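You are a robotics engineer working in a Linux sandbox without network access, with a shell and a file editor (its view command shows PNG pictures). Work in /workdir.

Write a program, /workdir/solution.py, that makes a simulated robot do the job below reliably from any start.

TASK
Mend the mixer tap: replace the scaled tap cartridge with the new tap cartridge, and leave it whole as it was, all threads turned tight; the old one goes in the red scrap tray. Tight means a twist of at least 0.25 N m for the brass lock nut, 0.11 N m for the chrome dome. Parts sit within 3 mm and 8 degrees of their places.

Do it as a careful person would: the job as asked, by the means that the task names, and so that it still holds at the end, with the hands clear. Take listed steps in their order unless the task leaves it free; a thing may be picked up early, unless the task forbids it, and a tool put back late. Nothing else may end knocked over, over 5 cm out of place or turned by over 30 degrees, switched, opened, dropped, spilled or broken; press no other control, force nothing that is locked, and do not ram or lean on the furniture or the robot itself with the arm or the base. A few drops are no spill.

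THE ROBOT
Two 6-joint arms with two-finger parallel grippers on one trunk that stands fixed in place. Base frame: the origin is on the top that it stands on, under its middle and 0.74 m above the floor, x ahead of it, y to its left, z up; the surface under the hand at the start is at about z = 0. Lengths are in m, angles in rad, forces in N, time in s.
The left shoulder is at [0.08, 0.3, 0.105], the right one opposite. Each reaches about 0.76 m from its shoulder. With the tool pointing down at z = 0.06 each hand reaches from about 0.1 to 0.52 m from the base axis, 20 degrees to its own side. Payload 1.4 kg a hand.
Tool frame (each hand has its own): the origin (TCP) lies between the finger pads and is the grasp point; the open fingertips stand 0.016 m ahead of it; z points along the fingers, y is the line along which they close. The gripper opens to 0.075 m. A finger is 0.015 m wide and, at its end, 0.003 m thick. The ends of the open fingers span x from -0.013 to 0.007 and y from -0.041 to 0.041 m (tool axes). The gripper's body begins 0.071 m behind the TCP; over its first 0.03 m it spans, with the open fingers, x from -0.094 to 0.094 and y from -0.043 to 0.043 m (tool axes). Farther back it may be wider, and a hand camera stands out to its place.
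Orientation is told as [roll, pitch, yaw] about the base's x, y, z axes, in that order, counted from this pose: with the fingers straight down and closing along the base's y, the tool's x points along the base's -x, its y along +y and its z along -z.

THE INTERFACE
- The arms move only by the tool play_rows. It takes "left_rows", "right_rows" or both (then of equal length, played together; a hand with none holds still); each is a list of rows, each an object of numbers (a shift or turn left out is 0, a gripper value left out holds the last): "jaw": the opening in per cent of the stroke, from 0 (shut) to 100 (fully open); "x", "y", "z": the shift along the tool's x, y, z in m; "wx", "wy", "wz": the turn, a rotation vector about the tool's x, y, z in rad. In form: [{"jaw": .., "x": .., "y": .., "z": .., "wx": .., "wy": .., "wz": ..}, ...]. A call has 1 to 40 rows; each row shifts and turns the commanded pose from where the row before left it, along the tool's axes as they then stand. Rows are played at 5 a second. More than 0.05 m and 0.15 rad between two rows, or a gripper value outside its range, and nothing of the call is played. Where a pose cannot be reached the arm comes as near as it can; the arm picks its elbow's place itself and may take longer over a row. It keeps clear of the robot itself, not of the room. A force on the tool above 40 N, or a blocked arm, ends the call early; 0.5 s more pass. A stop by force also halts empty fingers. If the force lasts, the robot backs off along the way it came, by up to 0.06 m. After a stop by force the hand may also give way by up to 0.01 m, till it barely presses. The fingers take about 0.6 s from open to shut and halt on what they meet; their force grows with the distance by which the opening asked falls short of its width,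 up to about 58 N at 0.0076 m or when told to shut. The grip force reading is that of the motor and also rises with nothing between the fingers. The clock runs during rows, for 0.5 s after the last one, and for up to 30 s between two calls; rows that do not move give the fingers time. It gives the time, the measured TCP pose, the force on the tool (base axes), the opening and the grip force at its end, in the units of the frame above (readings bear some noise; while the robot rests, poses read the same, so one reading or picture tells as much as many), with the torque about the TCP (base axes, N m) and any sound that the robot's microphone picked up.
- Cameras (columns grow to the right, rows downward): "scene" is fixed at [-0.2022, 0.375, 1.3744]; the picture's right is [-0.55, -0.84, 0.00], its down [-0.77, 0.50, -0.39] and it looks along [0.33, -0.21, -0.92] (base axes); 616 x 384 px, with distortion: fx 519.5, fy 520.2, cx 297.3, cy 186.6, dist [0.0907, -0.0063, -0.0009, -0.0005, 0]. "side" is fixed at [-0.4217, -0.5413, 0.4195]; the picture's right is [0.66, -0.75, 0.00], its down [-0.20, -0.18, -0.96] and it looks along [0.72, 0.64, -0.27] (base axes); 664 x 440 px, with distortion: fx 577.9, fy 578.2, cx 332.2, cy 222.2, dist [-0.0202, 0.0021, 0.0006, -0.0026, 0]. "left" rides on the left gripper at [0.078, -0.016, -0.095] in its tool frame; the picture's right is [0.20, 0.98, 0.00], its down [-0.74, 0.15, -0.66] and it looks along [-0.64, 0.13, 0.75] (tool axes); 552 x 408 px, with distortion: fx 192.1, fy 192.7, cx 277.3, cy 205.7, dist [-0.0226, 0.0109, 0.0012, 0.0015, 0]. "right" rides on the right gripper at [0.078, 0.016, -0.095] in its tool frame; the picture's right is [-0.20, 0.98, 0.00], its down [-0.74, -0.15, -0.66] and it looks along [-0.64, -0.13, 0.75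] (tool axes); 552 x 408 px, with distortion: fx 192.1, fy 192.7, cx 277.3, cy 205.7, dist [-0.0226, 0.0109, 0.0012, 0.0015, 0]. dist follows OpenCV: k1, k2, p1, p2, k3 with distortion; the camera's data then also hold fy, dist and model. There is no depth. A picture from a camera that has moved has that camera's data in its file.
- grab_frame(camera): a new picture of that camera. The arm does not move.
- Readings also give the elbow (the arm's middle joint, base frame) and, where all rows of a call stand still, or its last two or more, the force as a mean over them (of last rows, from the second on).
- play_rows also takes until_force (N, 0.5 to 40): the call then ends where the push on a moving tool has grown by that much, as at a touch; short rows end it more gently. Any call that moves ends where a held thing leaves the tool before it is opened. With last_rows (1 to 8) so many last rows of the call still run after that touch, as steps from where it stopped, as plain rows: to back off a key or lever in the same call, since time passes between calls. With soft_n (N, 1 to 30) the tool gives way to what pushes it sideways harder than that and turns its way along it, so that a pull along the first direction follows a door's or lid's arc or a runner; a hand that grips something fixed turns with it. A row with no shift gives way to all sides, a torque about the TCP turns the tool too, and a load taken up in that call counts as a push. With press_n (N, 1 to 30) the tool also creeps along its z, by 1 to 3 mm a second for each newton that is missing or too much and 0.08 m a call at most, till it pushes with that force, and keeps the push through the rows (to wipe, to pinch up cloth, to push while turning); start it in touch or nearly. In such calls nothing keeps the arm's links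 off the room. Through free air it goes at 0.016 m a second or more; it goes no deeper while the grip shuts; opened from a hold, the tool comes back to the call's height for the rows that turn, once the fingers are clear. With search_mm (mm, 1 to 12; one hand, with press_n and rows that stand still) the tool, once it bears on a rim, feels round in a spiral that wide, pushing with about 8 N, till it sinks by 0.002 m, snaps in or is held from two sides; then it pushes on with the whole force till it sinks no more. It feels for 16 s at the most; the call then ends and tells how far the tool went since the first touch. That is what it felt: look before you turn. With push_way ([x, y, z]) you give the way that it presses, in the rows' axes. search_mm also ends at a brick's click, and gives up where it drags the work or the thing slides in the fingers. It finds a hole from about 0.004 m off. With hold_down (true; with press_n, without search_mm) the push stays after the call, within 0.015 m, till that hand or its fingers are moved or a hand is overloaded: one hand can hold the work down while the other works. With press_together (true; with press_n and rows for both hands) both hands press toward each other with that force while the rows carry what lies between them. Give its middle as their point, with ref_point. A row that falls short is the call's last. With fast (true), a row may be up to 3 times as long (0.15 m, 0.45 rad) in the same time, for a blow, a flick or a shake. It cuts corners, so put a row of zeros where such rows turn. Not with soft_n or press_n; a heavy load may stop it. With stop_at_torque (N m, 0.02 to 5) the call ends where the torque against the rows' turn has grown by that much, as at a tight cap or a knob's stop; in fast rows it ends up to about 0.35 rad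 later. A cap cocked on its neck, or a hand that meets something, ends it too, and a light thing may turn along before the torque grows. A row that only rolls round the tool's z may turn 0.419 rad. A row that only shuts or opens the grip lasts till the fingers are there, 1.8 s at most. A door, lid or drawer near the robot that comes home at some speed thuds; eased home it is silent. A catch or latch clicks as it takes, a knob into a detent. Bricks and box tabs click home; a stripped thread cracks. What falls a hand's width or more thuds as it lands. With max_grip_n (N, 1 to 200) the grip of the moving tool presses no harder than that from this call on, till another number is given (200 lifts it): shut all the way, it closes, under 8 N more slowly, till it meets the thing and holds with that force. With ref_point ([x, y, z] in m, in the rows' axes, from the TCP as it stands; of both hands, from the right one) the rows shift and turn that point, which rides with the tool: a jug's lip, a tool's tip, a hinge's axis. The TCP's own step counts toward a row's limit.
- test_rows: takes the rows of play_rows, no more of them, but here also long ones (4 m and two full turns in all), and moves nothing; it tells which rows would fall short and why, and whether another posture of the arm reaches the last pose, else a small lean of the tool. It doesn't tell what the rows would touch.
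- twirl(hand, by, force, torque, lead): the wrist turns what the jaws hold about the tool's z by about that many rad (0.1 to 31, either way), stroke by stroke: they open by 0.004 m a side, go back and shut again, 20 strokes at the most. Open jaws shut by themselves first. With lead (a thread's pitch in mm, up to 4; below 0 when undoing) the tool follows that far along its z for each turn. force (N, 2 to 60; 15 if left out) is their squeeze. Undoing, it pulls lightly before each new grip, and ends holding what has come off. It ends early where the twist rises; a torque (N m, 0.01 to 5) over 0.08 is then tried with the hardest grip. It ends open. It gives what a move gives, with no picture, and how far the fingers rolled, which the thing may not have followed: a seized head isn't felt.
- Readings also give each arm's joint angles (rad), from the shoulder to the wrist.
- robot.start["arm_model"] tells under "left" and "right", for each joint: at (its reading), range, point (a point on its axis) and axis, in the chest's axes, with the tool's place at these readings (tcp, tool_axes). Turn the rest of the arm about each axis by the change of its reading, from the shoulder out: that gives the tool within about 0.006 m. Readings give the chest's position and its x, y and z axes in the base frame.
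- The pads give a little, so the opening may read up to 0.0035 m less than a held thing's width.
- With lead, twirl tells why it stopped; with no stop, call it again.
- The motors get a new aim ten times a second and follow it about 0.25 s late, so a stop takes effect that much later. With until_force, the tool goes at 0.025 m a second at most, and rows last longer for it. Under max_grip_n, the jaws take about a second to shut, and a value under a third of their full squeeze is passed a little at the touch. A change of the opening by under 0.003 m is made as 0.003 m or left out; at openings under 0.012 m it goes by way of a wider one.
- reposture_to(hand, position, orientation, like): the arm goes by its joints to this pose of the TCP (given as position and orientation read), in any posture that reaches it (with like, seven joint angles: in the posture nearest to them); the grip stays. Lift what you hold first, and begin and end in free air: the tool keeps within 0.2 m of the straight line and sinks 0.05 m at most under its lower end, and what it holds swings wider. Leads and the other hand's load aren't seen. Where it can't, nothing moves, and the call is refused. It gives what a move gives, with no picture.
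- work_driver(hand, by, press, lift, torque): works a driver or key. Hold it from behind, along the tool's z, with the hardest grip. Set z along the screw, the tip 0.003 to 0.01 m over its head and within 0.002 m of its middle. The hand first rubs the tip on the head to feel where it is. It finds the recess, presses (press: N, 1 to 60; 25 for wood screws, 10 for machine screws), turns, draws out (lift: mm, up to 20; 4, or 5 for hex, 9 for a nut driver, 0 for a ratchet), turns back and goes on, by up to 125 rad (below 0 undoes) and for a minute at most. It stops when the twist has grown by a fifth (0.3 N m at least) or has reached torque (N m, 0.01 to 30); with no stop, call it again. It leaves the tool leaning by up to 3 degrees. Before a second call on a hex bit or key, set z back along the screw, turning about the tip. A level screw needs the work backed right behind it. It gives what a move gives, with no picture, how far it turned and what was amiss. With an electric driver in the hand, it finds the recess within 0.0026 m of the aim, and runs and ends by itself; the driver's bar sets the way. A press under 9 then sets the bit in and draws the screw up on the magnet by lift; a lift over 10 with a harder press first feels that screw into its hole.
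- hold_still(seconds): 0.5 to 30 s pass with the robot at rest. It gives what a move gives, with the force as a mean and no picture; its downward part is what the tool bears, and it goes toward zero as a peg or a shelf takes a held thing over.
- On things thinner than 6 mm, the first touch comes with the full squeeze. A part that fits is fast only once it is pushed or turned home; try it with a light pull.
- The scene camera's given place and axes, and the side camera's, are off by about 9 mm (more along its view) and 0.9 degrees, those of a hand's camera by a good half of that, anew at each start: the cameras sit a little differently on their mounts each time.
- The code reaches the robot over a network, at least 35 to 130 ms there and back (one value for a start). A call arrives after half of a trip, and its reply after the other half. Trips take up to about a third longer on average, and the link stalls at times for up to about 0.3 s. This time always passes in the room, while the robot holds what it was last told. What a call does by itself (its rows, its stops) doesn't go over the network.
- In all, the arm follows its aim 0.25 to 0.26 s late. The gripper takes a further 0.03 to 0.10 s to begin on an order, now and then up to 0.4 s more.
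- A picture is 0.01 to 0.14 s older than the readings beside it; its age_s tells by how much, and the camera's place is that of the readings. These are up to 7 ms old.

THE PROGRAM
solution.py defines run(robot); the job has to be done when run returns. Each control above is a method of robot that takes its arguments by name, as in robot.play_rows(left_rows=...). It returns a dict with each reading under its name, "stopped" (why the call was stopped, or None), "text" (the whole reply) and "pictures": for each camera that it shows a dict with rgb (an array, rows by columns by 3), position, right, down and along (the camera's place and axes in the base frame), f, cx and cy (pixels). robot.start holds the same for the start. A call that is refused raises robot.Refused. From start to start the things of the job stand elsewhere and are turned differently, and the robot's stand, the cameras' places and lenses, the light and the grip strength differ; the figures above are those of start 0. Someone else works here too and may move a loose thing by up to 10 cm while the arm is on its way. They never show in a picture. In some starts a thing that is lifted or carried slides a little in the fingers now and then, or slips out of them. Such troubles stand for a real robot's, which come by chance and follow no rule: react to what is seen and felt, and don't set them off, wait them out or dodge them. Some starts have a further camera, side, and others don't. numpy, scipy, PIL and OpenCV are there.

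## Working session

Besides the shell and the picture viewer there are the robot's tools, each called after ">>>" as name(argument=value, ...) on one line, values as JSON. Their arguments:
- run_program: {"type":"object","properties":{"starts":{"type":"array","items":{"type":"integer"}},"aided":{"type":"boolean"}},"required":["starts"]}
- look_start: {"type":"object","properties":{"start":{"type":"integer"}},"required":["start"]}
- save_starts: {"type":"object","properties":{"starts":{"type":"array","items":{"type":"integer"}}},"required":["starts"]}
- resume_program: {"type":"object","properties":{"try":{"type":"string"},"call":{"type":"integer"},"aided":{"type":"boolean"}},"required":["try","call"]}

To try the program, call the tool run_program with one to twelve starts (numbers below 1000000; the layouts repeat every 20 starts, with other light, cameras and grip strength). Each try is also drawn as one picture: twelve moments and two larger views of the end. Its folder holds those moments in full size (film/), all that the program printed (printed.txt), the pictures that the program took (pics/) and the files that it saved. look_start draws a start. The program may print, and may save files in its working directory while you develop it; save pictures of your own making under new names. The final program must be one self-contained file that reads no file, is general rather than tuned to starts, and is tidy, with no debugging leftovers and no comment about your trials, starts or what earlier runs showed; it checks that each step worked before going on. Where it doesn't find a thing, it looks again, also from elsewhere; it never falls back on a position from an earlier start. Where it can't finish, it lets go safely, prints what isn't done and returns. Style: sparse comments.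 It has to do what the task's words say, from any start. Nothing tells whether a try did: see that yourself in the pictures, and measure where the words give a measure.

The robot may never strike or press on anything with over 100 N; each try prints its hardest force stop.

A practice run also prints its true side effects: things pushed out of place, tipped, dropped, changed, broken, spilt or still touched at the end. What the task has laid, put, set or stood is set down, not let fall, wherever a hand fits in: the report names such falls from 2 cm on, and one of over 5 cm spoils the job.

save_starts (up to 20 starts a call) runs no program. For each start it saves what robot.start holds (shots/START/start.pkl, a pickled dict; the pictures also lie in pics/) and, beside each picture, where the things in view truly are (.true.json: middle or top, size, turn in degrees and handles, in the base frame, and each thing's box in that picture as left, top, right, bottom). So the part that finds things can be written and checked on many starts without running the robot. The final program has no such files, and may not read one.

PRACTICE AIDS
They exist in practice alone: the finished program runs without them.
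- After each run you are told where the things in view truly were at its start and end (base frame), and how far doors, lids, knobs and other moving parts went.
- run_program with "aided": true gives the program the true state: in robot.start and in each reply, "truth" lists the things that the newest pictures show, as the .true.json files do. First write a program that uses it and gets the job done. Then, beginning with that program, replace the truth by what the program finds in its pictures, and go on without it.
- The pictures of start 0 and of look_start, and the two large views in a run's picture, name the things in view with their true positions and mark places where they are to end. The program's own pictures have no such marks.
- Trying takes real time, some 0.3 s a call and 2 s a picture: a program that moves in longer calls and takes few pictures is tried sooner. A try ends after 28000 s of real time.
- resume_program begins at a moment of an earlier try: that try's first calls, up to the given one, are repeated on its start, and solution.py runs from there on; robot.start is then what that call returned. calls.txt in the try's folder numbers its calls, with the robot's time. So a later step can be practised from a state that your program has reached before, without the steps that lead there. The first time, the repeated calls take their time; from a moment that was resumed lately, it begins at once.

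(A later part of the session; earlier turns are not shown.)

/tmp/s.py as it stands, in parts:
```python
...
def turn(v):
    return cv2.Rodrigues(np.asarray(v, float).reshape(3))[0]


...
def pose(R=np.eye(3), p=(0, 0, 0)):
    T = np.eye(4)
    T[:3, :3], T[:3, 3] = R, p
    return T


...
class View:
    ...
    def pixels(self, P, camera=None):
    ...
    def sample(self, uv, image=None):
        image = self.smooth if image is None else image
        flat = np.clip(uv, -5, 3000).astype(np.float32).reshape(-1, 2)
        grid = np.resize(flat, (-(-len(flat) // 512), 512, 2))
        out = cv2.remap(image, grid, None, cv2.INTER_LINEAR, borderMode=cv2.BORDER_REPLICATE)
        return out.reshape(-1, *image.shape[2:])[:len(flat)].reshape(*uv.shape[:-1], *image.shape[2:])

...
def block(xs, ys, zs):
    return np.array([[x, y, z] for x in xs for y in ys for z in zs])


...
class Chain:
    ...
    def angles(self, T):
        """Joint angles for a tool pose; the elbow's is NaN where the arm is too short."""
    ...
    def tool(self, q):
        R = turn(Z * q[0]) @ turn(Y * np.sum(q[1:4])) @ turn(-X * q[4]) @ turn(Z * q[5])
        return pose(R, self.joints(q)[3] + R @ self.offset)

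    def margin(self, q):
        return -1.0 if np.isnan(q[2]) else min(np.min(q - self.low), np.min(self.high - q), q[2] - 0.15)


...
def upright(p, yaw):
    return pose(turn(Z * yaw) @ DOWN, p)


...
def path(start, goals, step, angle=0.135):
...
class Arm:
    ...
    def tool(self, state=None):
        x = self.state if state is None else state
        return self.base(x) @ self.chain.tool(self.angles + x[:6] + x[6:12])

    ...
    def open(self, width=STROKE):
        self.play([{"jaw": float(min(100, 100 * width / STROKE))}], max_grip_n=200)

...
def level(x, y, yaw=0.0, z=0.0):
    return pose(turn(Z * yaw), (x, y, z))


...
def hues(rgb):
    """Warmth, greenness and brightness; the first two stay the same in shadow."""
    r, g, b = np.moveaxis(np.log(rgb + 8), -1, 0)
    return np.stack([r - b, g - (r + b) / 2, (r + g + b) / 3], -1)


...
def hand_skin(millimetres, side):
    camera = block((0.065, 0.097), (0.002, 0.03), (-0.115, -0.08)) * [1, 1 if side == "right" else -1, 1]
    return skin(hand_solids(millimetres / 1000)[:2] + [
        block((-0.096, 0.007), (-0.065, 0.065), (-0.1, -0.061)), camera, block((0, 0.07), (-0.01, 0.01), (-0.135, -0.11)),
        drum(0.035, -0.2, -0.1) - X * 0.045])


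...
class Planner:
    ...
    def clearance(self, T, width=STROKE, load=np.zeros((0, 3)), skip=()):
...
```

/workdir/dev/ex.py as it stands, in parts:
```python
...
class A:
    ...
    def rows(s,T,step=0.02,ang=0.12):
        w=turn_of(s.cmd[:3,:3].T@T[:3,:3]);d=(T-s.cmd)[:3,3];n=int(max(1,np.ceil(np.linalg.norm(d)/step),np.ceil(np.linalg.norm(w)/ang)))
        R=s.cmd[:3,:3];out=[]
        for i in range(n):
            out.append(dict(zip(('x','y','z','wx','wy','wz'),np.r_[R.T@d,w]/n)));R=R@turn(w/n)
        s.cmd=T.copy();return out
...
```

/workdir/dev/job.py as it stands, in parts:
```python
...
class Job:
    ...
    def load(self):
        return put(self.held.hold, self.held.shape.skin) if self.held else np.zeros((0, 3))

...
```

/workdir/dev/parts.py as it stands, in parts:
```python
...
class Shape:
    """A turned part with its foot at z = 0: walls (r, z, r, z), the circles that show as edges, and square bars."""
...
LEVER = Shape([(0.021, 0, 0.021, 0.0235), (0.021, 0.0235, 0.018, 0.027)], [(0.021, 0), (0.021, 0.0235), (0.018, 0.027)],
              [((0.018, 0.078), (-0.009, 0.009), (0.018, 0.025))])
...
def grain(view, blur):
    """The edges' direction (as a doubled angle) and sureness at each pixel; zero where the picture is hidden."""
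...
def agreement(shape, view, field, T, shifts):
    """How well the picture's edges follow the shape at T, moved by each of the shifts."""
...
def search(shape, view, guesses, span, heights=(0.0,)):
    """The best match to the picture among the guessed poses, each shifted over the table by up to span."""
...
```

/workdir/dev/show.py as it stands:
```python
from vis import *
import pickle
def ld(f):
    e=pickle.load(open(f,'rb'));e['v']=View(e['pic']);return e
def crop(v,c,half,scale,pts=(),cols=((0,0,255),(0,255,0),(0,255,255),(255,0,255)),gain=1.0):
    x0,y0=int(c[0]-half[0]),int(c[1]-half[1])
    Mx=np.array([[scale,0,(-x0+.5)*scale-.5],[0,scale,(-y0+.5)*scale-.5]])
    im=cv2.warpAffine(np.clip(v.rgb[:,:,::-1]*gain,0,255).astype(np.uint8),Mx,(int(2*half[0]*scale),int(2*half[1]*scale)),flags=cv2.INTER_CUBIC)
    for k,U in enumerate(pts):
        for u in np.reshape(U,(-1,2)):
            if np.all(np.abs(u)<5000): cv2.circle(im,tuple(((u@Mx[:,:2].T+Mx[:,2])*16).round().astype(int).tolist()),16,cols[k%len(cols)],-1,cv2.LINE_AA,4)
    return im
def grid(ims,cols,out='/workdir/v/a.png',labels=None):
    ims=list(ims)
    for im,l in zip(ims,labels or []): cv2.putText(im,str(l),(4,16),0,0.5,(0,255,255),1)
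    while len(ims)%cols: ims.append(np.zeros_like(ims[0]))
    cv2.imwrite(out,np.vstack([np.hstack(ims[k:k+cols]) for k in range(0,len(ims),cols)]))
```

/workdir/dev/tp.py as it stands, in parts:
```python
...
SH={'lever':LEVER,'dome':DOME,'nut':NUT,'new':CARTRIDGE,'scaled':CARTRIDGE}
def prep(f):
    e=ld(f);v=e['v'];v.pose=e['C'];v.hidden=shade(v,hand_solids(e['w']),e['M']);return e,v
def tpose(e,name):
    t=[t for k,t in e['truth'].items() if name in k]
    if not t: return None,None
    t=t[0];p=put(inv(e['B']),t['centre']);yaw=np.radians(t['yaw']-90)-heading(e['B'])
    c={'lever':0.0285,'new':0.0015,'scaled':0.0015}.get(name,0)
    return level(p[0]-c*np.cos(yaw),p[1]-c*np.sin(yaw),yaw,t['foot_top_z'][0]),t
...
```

View /workdir/v/a.png

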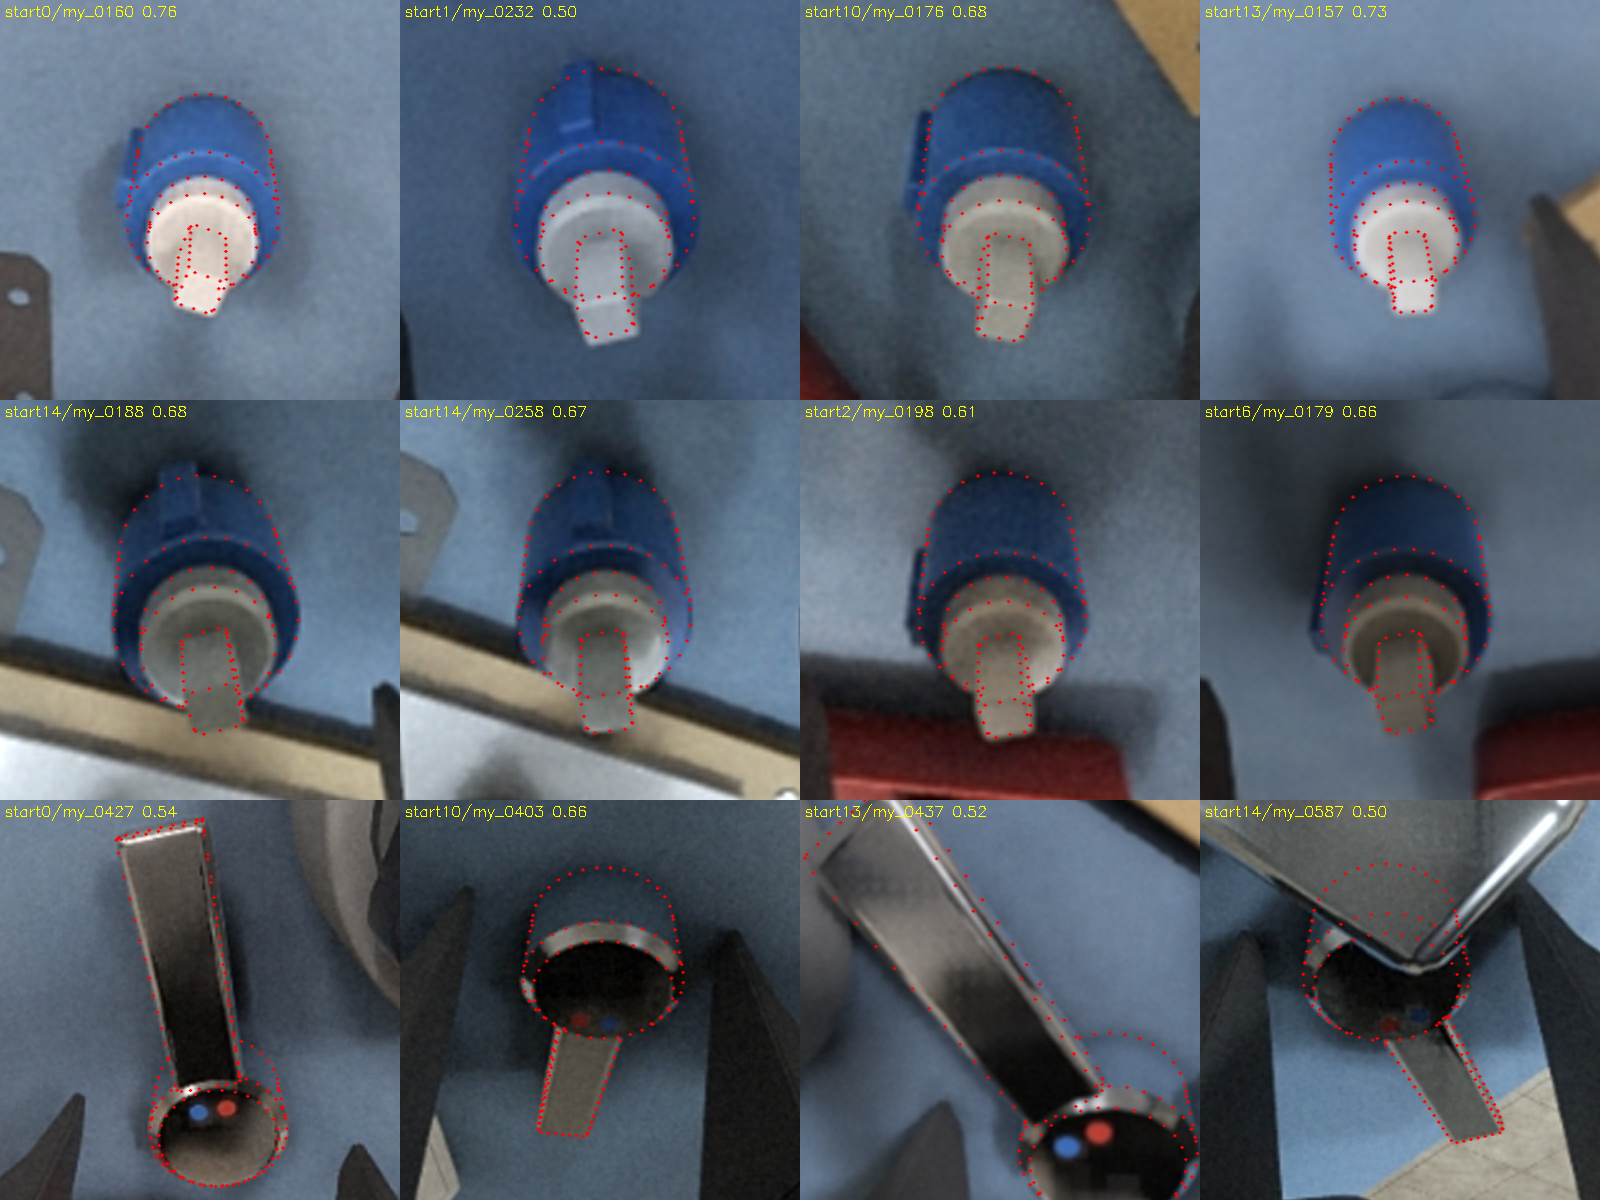

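```bash
cd /workdir; cat > dev/off.py <<'E'
import sys,glob,re
for d in sorted(glob.glob(f'/workdir/runs/{sys.argv[1]}*/log.txt')):
    cur=None;rows=[]
    for l in open(d):
        if '== ' in l:
            cur=None
            if '== offer' in l: cur=[l.split()[0],l.split()[3],'',[]];rows.append(cur)
        elif cur and '-> check_hold' in l and not cur[2]: cur[2]=re.sub(r', ',' ',l[l.index('hold p')+5:].strip())
        elif cur and '-> sink' in l: cur[3].append(round(float(l.split()[-1])*1000))
    for r in rows: print(d[23:-8],*r[:3],*r[3][:8])
E
python dev/off.py 031
```

```text
1 246 new p[-3.7 0.2 73.3] tilt[2.1 -0.2] yaw-179.2 at p[-1.9 -1.2 86.4] tilt[1.6 0.4] yaw0.0 true[-1.2 -1.0 85] tilt2 yaw1 66
1 272 lock p[-3.1 0.1 16.0] tilt[-0.2 -0.2] yaw-15.4 at p[-1.0 -2.2 130.2] tilt[0.2 0.5] yaw129.2 true[-0.4 -2.2 129] tilt0 yaw31 76
1 402 dome p[-4.6 0.1 22.1] tilt[1.3 0.1] yaw-29.9 at p[-0.3 -1.5 133.5] tilt[0.0 -0.1] yaw147.3 true[-0.7 -1.2 131] tilt1 yaw124 72
1 506 lever p[-2.7 -0.2 18.6] tilt[-2.2 -0.3] yaw12.4 at p[-3.4 -0.8 125.9] tilt[2.1 1.3] yaw-0.8 true[-3.8 -0.1 123] tilt2 yaw1 104
10 179 new p[-1.1 0.1 65.6] tilt[0.7 -0.0] yaw91.9 at p[1.0 -1.0 91.0] tilt[0.0 -0.7] yaw0.2 true[1.8 -1.6 91] tilt0 yaw2 65
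10 209 lock p[-4.5 0.2 17.8] tilt[1.5 -0.4] yaw-166.5 at p[-0.6 -2.5 129.2] tilt[-0.3 -0.2] yaw52.9 true[0.1 -1.0 128] tilt2 yaw-54 75
10 318 dome p[-3.8 -0.2 25.9] tilt[-1.0 0.1] yaw87.5 at p[3.7 -0.9 131.1] tilt[-1.1 -2.7] yaw158.0 true[3.2 -1.6 128] tilt3 yaw-79 72
10 414 lever p[-6.3 -0.2 18.1] tilt[-0.3 0.6] yaw-2.8 at p[6.8 -6.9 131.3] tilt[0.2 -0.2] yaw1.5 true[5.5 -5.8 128] tilt3 yaw3 123 124 114 145 125 124 120 122
12 174 new p[-3.6 0.1 64.7] tilt[1.2 -0.0] yaw105.7 at p[-0.4 -0.5 90.4] tilt[0.9 -1.7] yaw-0.4 true[-0.0 -0.6 89] tilt1 yaw16 79 78 79 79 78 79 78 80
13 170 new p[-2.3 -0.2 66.1] tilt[0.4 0.1] yaw0.1 at p[1.6 0.4 91.1] tilt[-0.5 -0.5] yaw0.2 true[1.5 0.8 91] tilt0 yaw2 65
13 221 lock p[-3.5 -0.4 18.4] tilt[-0.7 -0.2] yaw135.8 at p[-4.2 -1.6 128.5] tilt[-0.3 -0.6] yaw42.8 true[-3.1 -1.8 128] tilt1 yaw-60 76
13 338 dome p[-5.1 0.2 24.2] tilt[1.9 -0.1] yaw-104.8 at p[-1.9 -0.9 133.3] tilt[-0.6 -2.8] yaw-74.3 true[-1.1 -0.9 131] tilt3 yaw55 72
13 445 lever p[-5.4 -0.2 19.2] tilt[0.6 0.1] yaw161.0 at p[-1.9 2.5 128.4] tilt[0.3 0.2] yaw0.5 true[1.7 2.4 130] tilt1 yaw0 119 105
14 272 new p[-2.8 0.9 69.8] tilt[0.4 -1.1] yaw178.7 at p[1.7 4.2 90.4] tilt[-2.3 -4.5] yaw0.2 true[0.6 1.9 87] tilt6 yaw-1 79 80 81 66
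14 371 lock p[-4.5 -0.1 20.0] tilt[-0.2 0.0] yaw-44.9 at p[-2.6 -4.0 126.5] tilt[-2.3 -2.3] yaw-136.4 true[-1.3 -3.9 126] tilt2 yaw129 76
14 490 dome p[-4.0 -0.1 23.1] tilt[0.9 0.2] yaw-28.9 at p[-2.4 -1.5 130.3] tilt[-2.0 -3.6] yaw-152.3 true[-3.2 -2.8 126] tilt4 yaw-17 72
14 590 lever 
2 201 new p[-1.9 -0.2 66.0] tilt[1.2 0.1] yaw83.0 at p[-3.0 -0.2 90.0] tilt[0.4 -1.2] yaw-0.1 true[-3.2 -1.3 88] tilt0 yaw-6 78 79 64
4 171 new p[-0.3 -0.1 65.1] tilt[-0.7 0.2] yaw3.4 at p[-2.8 -0.2 87.9] tilt[1.6 0.3] yaw0.4 true[-1.5 -0.1 87] tilt1 yaw3 65
4 205 lock p[-5.3 -0.1 18.8] tilt[1.2 0.1] yaw-151.7 at p[-3.6 -3.2 128.5] tilt[0.3 0.1] yaw-46.9 true[-3.1 -2.9 128] tilt1 yaw-167 76
4 311 dome p[-3.3 0.3 23.7] tilt[0.8 -0.0] yaw165.1 at p[-3.5 -1.2 132.4] tilt[0.5 0.1] yaw-3.0 true[-3.0 -0.9 131] tilt0 yaw112 72
4 400 lever p[-5.3 -0.3 18.5] tilt[-3.1 -0.0] yaw12.8 at p[6.8 -2.1 124.6] tilt[1.6 0.7] yaw-1.0 true[5.5 -1.6 122] tilt2 yaw0 104
6 190 new p[-1.5 0.3 65.2] tilt[0.8 -0.1] yaw100.3 at p[-1.3 1.6 92.6] tilt[-0.5 -2.4] yaw0.0 true[-1.6 0.7 91] tilt2 yaw10 79 79 79 79 78 81 79 81
9 205 new p[-1.9 0.0 65.9] tilt[0.7 -0.0] yaw-177.8 at p[1.8 -2.1 92.7] tilt[0.3 -0.3] yaw-0.4 true[1.3 -1.6 92] tilt0 yaw3 66
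9 250 lock p[-4.9 -0.0 19.3] tilt[1.5 0.1] yaw-30.0 at p[-0.2 -4.7 129.9] tilt[1.6 2.0] yaw-105.7 true[0.2 -4.1 129] tilt1 yaw154 75
9 355 dome p[-2.0 -0.3 23.3] tilt[0.6 -0.0] yaw36.3 at p[-1.1 -0.4 132.0] tilt[0.4 -0.7] yaw-172.6 true[-1.2 -0.8 129] tilt1 yaw-37 72
9 441 lever p[-4.3 0.1 15.2] tilt[1.3 -0.1] yaw-179.4 at p[1.4 -4.6 130.0] tilt[-0.1 -0.0] yaw-0.5 true[1.3 -3.8 128] tilt1 yaw0 106
```

```bash
cd /workdir; dev/lg 031_start10 . 150 | awk '$1>=414 && $1<=490' | cut -c1-140 | sed 's/offer\///; s/centre\///; s/ w 0.*//' | awk 'NR<=42 || NR>74'; grep -E '^48[45]' runs/031_start10/calls.txt | cut -c1-300
```

```text
414 fetch/pick LOOK 65 p[-68.8 -143.1 31.5] tilt[1.2 0.3] yaw-91.2 shift [-0.2 -0.2 0.8]
414 -> check_hold lever hold p[-6 -0.1 17.9] tilt[0.5 0.6] yaw-1.4 at p[-68.7 -148.9 13.6] tilt[-0.5 0.2] yaw-89.8 true[-68.4 -145.7 17] til
414 == offer lever t627.7 cpu13
417 travel t642.9 p[-1.5 -5.4 147.9] tilt[0.4 0.5] yaw-1.1 off [-4.3 5.5 0.1] F [0.1 -0.5 0.3] Mz 0.01
418 press_in/offer LOOK 190 p[0.5 -6.8 149.4] tilt[0.2 0.8] yaw-1.3 shift [2 -1.4 1.5]
418 -> check_hold lever hold p[-6.3 -0.2 18.1] tilt[-0.3 0.6] yaw-2.8 at p[6.8 -6.9 131.3] tilt[0.2 -0.2] yaw1.5 true[5.5 -5.8 128] tilt3 ya
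419 centre LOOK 189 p[0.5 -6.7 149.4] tilt[0.2 0.8] yaw-1.3 shift [0 0.1 0]
420 settle t644.6 p[-5.1 -1.2 149.2] tilt[-7.8 13.8] yaw-4.1 off [-1.3 1.4 0.1] F [0.1 -0.3 0.3] Mz 0.04
421 settle t645.4 p[-6.1 -0.6 148.1] tilt[-8.3 13.5] yaw-3.9 off [-0.3 0.9 1.2] F [0.2 -0.7 0.1] Mz -0.03
422 settle t646.3 p[-6.2 0.6 149] tilt[-8.5 13.7] yaw-3.9 off [-0.3 -0.3 0.3] F [0.7 1.2 -2.7] Mz 0
423 centre LOOK 180 p[-6.7 -0.3 148.5] tilt[-8.5 13.4] yaw-3.8 shift [-0.5 -0.9 -0.5]
424 press_in/offer t647.5 p[-6.5 -0.2 141.3] tilt[-8.1 12.7] yaw-3.7 off [0.1 0.4 -0.3] F [-0.7 -0.1 -0.8] Mz 0.04
425 centre LOOK 179 p[-6.2 0.4 141.3] tilt[-8.1 12.9] yaw-3.9 shift [0.3 0.6 0]
426 sink t649 p[-6.2 0 140.9] tilt[-8 14] yaw-3.9 off [-0.2 0.2 -9] F [-1.4 0.8 6.7] Mz 0.02
426 -> sink lever 0.1226
427 press_in/offer t650 p[-6.1 0.7 141.6] tilt[-7.7 13.1] yaw-3.8 off [-0.3 -0.4 -0.6] F [0.2 0.9 -2.9] Mz -0.01
428 press_in/offer LOOK 181 p[-6.3 0.5 141.4] tilt[-7.7 13.1] yaw-3.8 shift [-0.2 -0.2 -0.3]
428 -> check_hold lever hold p[-5.3 -0.1 17.9] tilt[-2.1 0.6] yaw-3.2 at p[-3.5 4.3 123.3] tilt[9.8 -12.6] yaw-0.4 true[-2.6 2.6 105] tilt17
429 centre LOOK 180 p[-6.3 0.5 141.4] tilt[-7.7 13.1] yaw-3.8 shift [-0 -0 0]
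430 press_in/offer t651.6 p[-4.8 -0.9 144.5] tilt[-13.5 24.8] yaw-7.7 off [-1.1 1.1 -3.8] F [0.4 0.9 1.6] Mz -0.02
431 centre LOOK 176 p[-5.1 -1.1 144.1] tilt[-13.6 24.7] yaw-7.7 shift [-0.3 -0.2 -0.4]
432 settle t652.7 p[-6.4 -1.2 142.4] tilt[-12.5 22.7] yaw-6.2 off [0.5 1.4 -1.7] F [-2 0.6 -0.2] Mz -0.01
433 settle t653.5 p[-6 -0.3 141.9] tilt[-12.6 22.5] yaw-6.5 off [0 0.5 -1.2] F [-2.1 2.8 4.8] Mz -0.01
434 settle t654.4 p[-6 -0.4 142.2] tilt[-12.8 22.5] yaw-6.9 off [0 0.6 -1.5] F [-2.4 3.2 3.7] Mz -0.01
435 settle t655.2 p[-6.2 -0.4 142] tilt[-12.8 22.4] yaw-6.8 off [0.2 0.7 -1.3] F [-2.8 3 7.9] Mz -0.03
436 settle t656.1 p[-6.2 -0.4 142] tilt[-12.8 22.4] yaw-6.8 off [0.2 0.7 -1.3] F [-2.4 2.5 6.3] Mz -0.01
437 centre LOOK 175 p[-5.7 0.3 144] tilt[-12.8 22.8] yaw-7.1 shift [0.5 0.7 2]
438 settle t657.1 p[-6.1 -0.3 143.6] tilt[-13.2 23.9] yaw-7.1 off [0.1 0.6 -2.9] F [-3.1 2.5 6.9] Mz -0.04
439 settle t658 p[-5.4 0.2 143.8] tilt[-13.5 23.9] yaw-7 off [-0.6 0.1 -3.1] F [-2.3 5.7 8] Mz -0.06
440 settle t658.8 p[-6.5 0.3 143.1] tilt[-13.5 23.7] yaw-7.3 off [0.5 0 -2.4] F [-3.9 4.7 7.1] Mz -0.02
441 settle t659.6 p[-6.9 0.4 142.8] tilt[-13.5 23.7] yaw-7.1 off [0.9 -0.1 -2.1] F [-1.4 4.3 7.9] Mz -0.09
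442 settle t660.5 p[-7.4 0.4 142.5] tilt[-13.5 23.5] yaw-7.1 off [1.4 -0.2 -1.8] F [-2 3.3 8.7] Mz -0.05
443 centre LOOK 172 p[-7.7 0.4 143.1] tilt[-13.6 23.6] yaw-7.1 shift [-0.3 0 0.6]
444 settle t661.5 p[-8.9 1.3 141.8] tilt[-14.5 24.3] yaw-7.2 off [2.9 -1.1 -1.1] F [-0.4 3.8 5.9] Mz -0.04
445 settle t662.3 p[-8.8 0.9 141.5] tilt[-14.7 24.4] yaw-7.6 off [2.8 -0.7 -0.8] F [-0.6 3.7 4.7] Mz -0.01
446 settle t663.1 p[-8.3 1.2 141.6] tilt[-14.6 24.4] yaw-7.6 off [2.4 -0.9 -0.9] F [0.3 2.5 2.2] Mz -0.02
447 settle t664.1 p[-8.9 0.9 141.4] tilt[-14.3 24.4] yaw-7.1 off [2.9 -0.7 -0.7] F [-0.9 3 3.2] Mz -0.01
448 settle t664.9 p[-8.3 0.9 141.8] tilt[-14.3 24.6] yaw-7.1 off [2.4 -0.6 -1.1] F [2.8 2.2 3.7] Mz -0.07
449 centre LOOK 173 p[-9.7 0.2 141.6] tilt[-14.5 24.4] yaw-6.7 shift [-1.3 -0.7 -0.2]
450 settle t665.9 p[-8.7 0.5 141.3] tilt[-14.4 24.2] yaw-7.3 off [2.7 -0.3 -0.6] F [3.1 3.4 1.7] Mz -0.03
451 settle t666.9 p[-6.6 0.7 141] tilt[-13.7 24.2] yaw-7.5 off [0.6 -0.4 -0.3] F [2.1 2.5 2] Mz -0.01
452 settle t667.7 p[-6.1 0.6 141] tilt[-13.9 24.2] yaw-7.3 off [0.1 -0.4 -0.3] F [1.4 1 4] Mz 0
483 -> sink lever 0.1145
484 press_in/offer t694.4 p[-7.8 0.1 139.6] tilt[-1.7 6.2] yaw-0.8 off [0.4 -0.2 1.1] F [-0.4 0.1 -2.2] Mz 0.02
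485 !!TEXT left hand out of reach approached as far as the arm can: row 2 (row 2: joint 6 at its end (1 is at the shoulder); short by 0.001 
486 press_in/offer t696.4 p[-5.3 2.8 142.6] tilt[-0.5 4.2] yaw-2.2 off [0 0 0] F [1.2 -0.2 -0.6] Mz -0.03
487 centre LOOK 185 p[-6.3 2.3 142.7] tilt[-0.7 4.2] yaw-1.8 shift [-1.1 -0.4 0.1]
488 !!TEXT left hand out of reach approached as far as the arm can: row 1 (row 1: joint 6 at its end (1 is at the shoulder); short by 0.002 
489 settle t698.2 p[-4.3 3.4 145.5] tilt[-0.7 3.4] yaw-2.4 off [0 0 0] F [1.4 0 -1.8] Mz -0.01
490 !!TEXT left hand out of reach approached as far as the arm can: row 1 (row 1: joint 6 at its end (1 is at the shoulder); short by 0.002 
484 694.4 s play_rows
485 695.5 s play_rows
```

```bash
cd /workdir; cat > dev/sc.py <<'E'
import sys;sys.path.insert(0,'/workdir/dev')
from tp import *
import parts
I=pickle.load(open('/tmp/idx.pk','rb'))
def make(name,p):
    p=np.array(p)/1000
    if name=='lever': return Shape([(p[0],0,p[0],p[1]),(p[0],p[1],p[2],p[3])],[(p[0],0),(p[0],p[1]),(p[2],p[3])],[((0.018,p[4]),(-p[5],p[5]),(p[6],p[7]))])
    if name=='dome': return Shape([(p[0],0,p[0],p[1]),(p[0],p[1],p[2],p[3])],[(p[0],0),(p[0],p[1]),(p[2],p[3]),(p[4],p[3])])
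    if name=='nut': return Shape([(p[0],0,p[0],p[1])],[(p[0],0),(p[0],p[1]),(p[2],p[1])])
    return Shape([(p[0],0,p[0],p[1]),(p[2],p[1],p[2],p[3])],[(p[0],p[6]),(p[0],p[1]),(p[2],p[1]),(p[2],p[3])],[((-p[4],p[4]),(-p[4],p[4]),(p[3],p[5]))])
P0={'lever':[21,23.5,18,27,78,9,18,25],'dome':[27,30,23,34,12.8],'nut':[23.5,23.8,12.4],'new':[17.5,35.5,12,44.5,4,64,0.3]}
for name,key in (('new','new cartridge'),('lever','lever'),('dome','dome'),('nut','lock nut')):
    L=[e for e in I if e['who'] in('fetch/pick','fetch/find_rib','fetch/locate') and not e['held'] and e['board']>60 and e['poses'][key] is not None and np.linalg.norm((e['poses'][key]-e['T'])[:2,3])<0.04]
    D=[]
    for e in L[::max(1,len(L)//22)]:
        e,v=prep(e['f']);T,t=tpose(e,name)
        if T is None: continue
        sc,T=search(SH[name],v,[T],0.008);D.append([v,grain(v,0),T])
    p=np.array(P0[name],float);g=np.arange(-4,5)*0.0003;S=block(g,g,[0])
    def total(p,upd=False):
        sh=make(name,p);s=0
        for d in D:
            best=None
            for dy in ((-0.015,0,0.015) if upd and name in('lever','new') else (0,)):
                T=d[2]@level(0,0,dy);a=agreement(sh,d[0],d[1],T,S)
                if best is None or a.max()>best[0]: best=(a.max(),pose(p=S[a.argmax()])@T)
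            s+=best[0]
            if upd:d[2]=best[1]
        return s/len(D)
    total(p,1);print(name,len(D),round(total(p,1),3))
    for st in (0.6,0.6,0.3,0.3):
        for i in range(len(p)):
            c=[p+np.eye(len(p))[i]*st*k for k in(-1,0,1)];p=max(c,key=total)
        t=total(p,1)
    print('  ',p.round(2),round(t,3))
E
time python dev/sc.py
```

```text
new 33 0.671
   [17.5 35.8 12.3 45.7  4.  63.7  0.3] 0.685
lever 26 0.649
   [21.3 23.5 18.  27.6 76.5  8.7 18.3 25. ] 0.672
dome 29 0.669
   [27.6 30.  23.6 33.7 12.8] 0.693
nut 13 0.855
   [23.8 22.9 12.4] 0.857
real	0m28.074s
user	0m27.599s
sys	0m0.632s
```

```bash
cd /workdir; python - <<'E'
import sys,pickle,time;sys.path.insert(0,'/workdir/dev')
from job import *
import glob
s,j=pickle.load(open(glob.glob('runs/031_start11/job_*_fetch.pk')[0],'rb'))
c=j.arm.chain;print(np.degrees(c.low).round(),np.degrees(c.high).round(),c.lengths,c.offset,c.foot)
t=time.time()
for i in range(100): j.plan.clearance(j.arm.tool())
print((time.time()-t)*10,'ms',len(hand_skin(75,'right')))
for r in (0.15,0.2,0.25,0.3,0.35,0.4,0.5,0.6):
    out=[]
    for z in (0.02,0.12):
      for name,yaw in (('rad',0),('45',np.pi/4),('side',np.pi/2)):
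        ok=[p for p in range(-90,91,5) if c.margin(c.angles(upright(c.foot*[1,1,0]+[r,0,z],yaw)@pose(turn(Y*np.radians(p)))))>0.03]
        out.append(f"{name} {min(ok,default=0)}..{max(ok,default=0)}")
    print(r,out)
H=hand_skin(75,'right')
for p in range(-60,61,10): print(p,round(put(upright([0,0,0],0)@pose(turn(Y*np.radians(p)))@pose(p=[0.003,0,-0.006]),H)[:,2].min()*1000),end='; ')
E
```

```text
[-148.  -88.  -12.  -74.  -87. -118.] [173. 118. 161. 102.  89. 118.] [np.float64(0.020000999975001255), np.float64(0.2639864579860111), np.float64(0.2522134611792162), np.float64(0.07397750163032482)] [4.40352196e-02 2.87563680e-05 1.66249832e-01] [ 0.06   -0.3001  0.105 ]
1.3063788414001465 ms 795
0.15 ['rad -50..55', '45 -60..65', 'side -35..90', 'rad -60..15', '45 -55..20', 'side -25..35']
0.2 ['rad -50..45', '45 -75..50', 'side -40..80', 'rad -70..15', '45 -75..20', 'side -35..50']
0.25 ['rad -55..35', '45 -85..45', 'side -45..75', 'rad -80..10', '45 -90..15', 'side -40..50']
0.3 ['rad -65..25', '45 -85..35', 'side -45..70', 'rad -80..5', '45 -90..10', 'side -40..50']
0.35 ['rad -75..15', '45 -85..25', 'side -50..65', 'rad -90..0', '45 -90..5', 'side -40..45']
0.4 ['rad -80..10', '45 -85..15', 'side -55..60', 'rad -90..-5', '45 -90..-5', 'side -25..30']
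0.5 ['rad -85..-10', '45 -90..-10', 'side -25..15', 'rad -90..-20', '45 -90..-25', 'side 0..0']
0.6 ['rad -90..-35', '45 -90..-45', 'side 0..0', 'rad -90..-40', '45 -90..-55', 'side 0..0']
-60 -44; -50 -21; -40 -13; -30 -13; -20 -12; -10 -11; 0 -10; 10 -8; 20 -6; 30 -7; 40 -8; 50 -28; 60 -47; 
```

View /workdir/runs/031_start11/film.png

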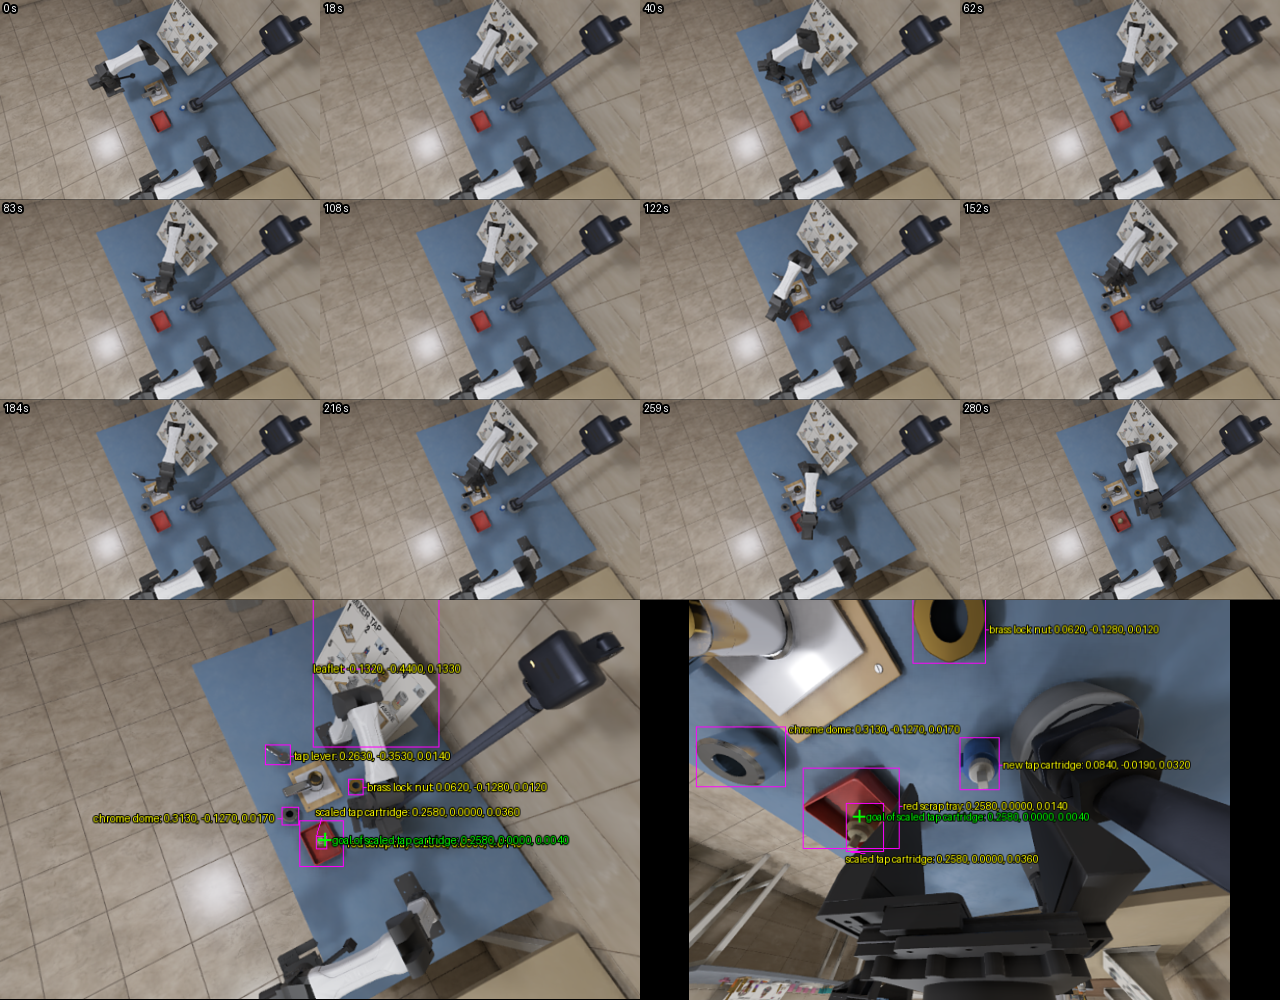

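```bash
cd /workdir; cat > dev/tq.py <<'E'
import sys,glob,re,numpy as np
for d in sorted(glob.glob(f'/workdir/runs/{sys.argv[1]}*/log.txt')):
    cur=None;rows=[]
    for l in open(d):
        if '== screw_on' in l: cur=[l.split()[3],[],[],[]];rows.append(cur);last=None
        elif '== press_in' in l: cur=None
        m=cur and re.search(r'p\[.*, (.*)\] tilt.* yaw(\S+) off.*Mz (\S+)',l)
        if m:
            y=float(m[2])
            if re.search(r'/(screw_on|tighten|wind) t',l): cur[1].append(float(m[3]));cur[2].append((last-y+180)%360-180);cur[3].append(float(m[1]))
            last=y
    for n,M,A,Zs in rows:
        if M: print(d[23:-8],n,round(sum(A)),'run med %.2f max %.2f'%(np.median(M),max(M[:15])),'end',*[f"{a:.0f}:{m}" for a,m in zip(A[-9:],M[-9:])])
E
python dev/tq.py 031; python - <<'E'
import sys;sys.path.insert(0,'/workdir/dev')
from tp import *
I=pickle.load(open('/tmp/idx.pk','rb'))
L=[e for e in I if e['who'] in('fetch/pick',) and not e['held'] and e['board']>60 and e['poses']['lever'] is not None and np.linalg.norm((e['poses']['lever']-e['T'])[:3,3])<0.025]
for e in L[::3]:
    e,v=prep(e['f']);T,t=tpose(e,'lever');sc,T=search(LEVER,v,[T],0.008)
    g=np.arange(-.016,.016,.0003);P=block(g,g,[.0275]);P=P[np.hypot(*P[:,:2].T)<.016];h=hues(v.sample(v.pixels(put(T,P))));m=h[:,1]<h[:,1].min()*.5
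    print((P[m].mean(0)*1000).round(1),np.sqrt(m.sum()*.09/np.pi).round(1))
E
```

```text
1 lock 1080 run med 0.06 max 0.10 end 30:0.07 18:0.04 29:0.05 29:0.06 30:0.07 28:0.4 2:0.46 1:0.54 0:0.11
1 dome 731 run med 0.04 max 0.08 end 22:0.02 29:0.01 30:0.04 30:0.03 30:0.02 22:0.14 1:0.13 28:0.49 -0:0.21
10 lock 1120 run med 0.08 max 0.10 end 2:0.42 3:0.37 2:0.37 3:0.29 3:0.15 29:0.42 1:0.48 1:0.76 -0:0.31
10 dome 721 run med 0.04 max 0.08 end 30:0.04 30:0.02 30:0.03 29:0.24 2:0.22 0:0.21 1:0.2 1:0.59 -0:-0.04
13 lock 1087 run med 0.07 max 0.11 end 30:0.05 30:0.05 30:0.07 6:0.08 29:0.06 29:0.08 30:0.06 27:0.52 -0:0.23
13 dome 728 run med 0.05 max 0.11 end 30:0.06 29:0.01 30:0.04 30:0.01 30:0.05 30:0.04 29:0.12 27:0.61 0:0.16
14 lock 1077 run med 0.07 max 0.09 end 30:0.08 29:0.11 10:-0.03 30:0.07 30:0.07 28:0.37 2:0.42 2:0.64 -0:0.3
14 dome 727 run med 0.06 max 0.12 end 30:0.06 29:0.06 30:0.06 30:0.04 30:0.03 30:0.05 29:0.12 26:0.82 0:0.36
4 lock 1080 run med 0.06 max 0.09 end 30:0.08 2:0.04 29:0.09 29:0.07 30:0.1 28:0.38 2:0.44 2:0.51 0:0.24
4 dome 721 run med 0.05 max 0.07 end 29:0.06 30:0.05 30:0.03 29:0.24 2:0.22 0:0.19 1:0.2 1:0.55 0:0.19
9 lock 1101 run med 0.08 max 0.11 end 30:0.08 30:0.1 27:0.49 3:0.43 3:0.3 2:0.27 2:0.48 1:0.56 -0:0.18
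9 dome 722 run med 0.05 max 0.09 end 30:0.03 29:0.03 30:0.01 30:0.04 30:0.06 30:0.05 30:0.07 27:0.66 0:0.16
[ 9.3 -3.8 27.5] 2.6
[11.1 -4.2 27.5] 3.9
[10.2 -3.8 27.5] 2.8
[11.6 -4.2 27.5] 2.9
```

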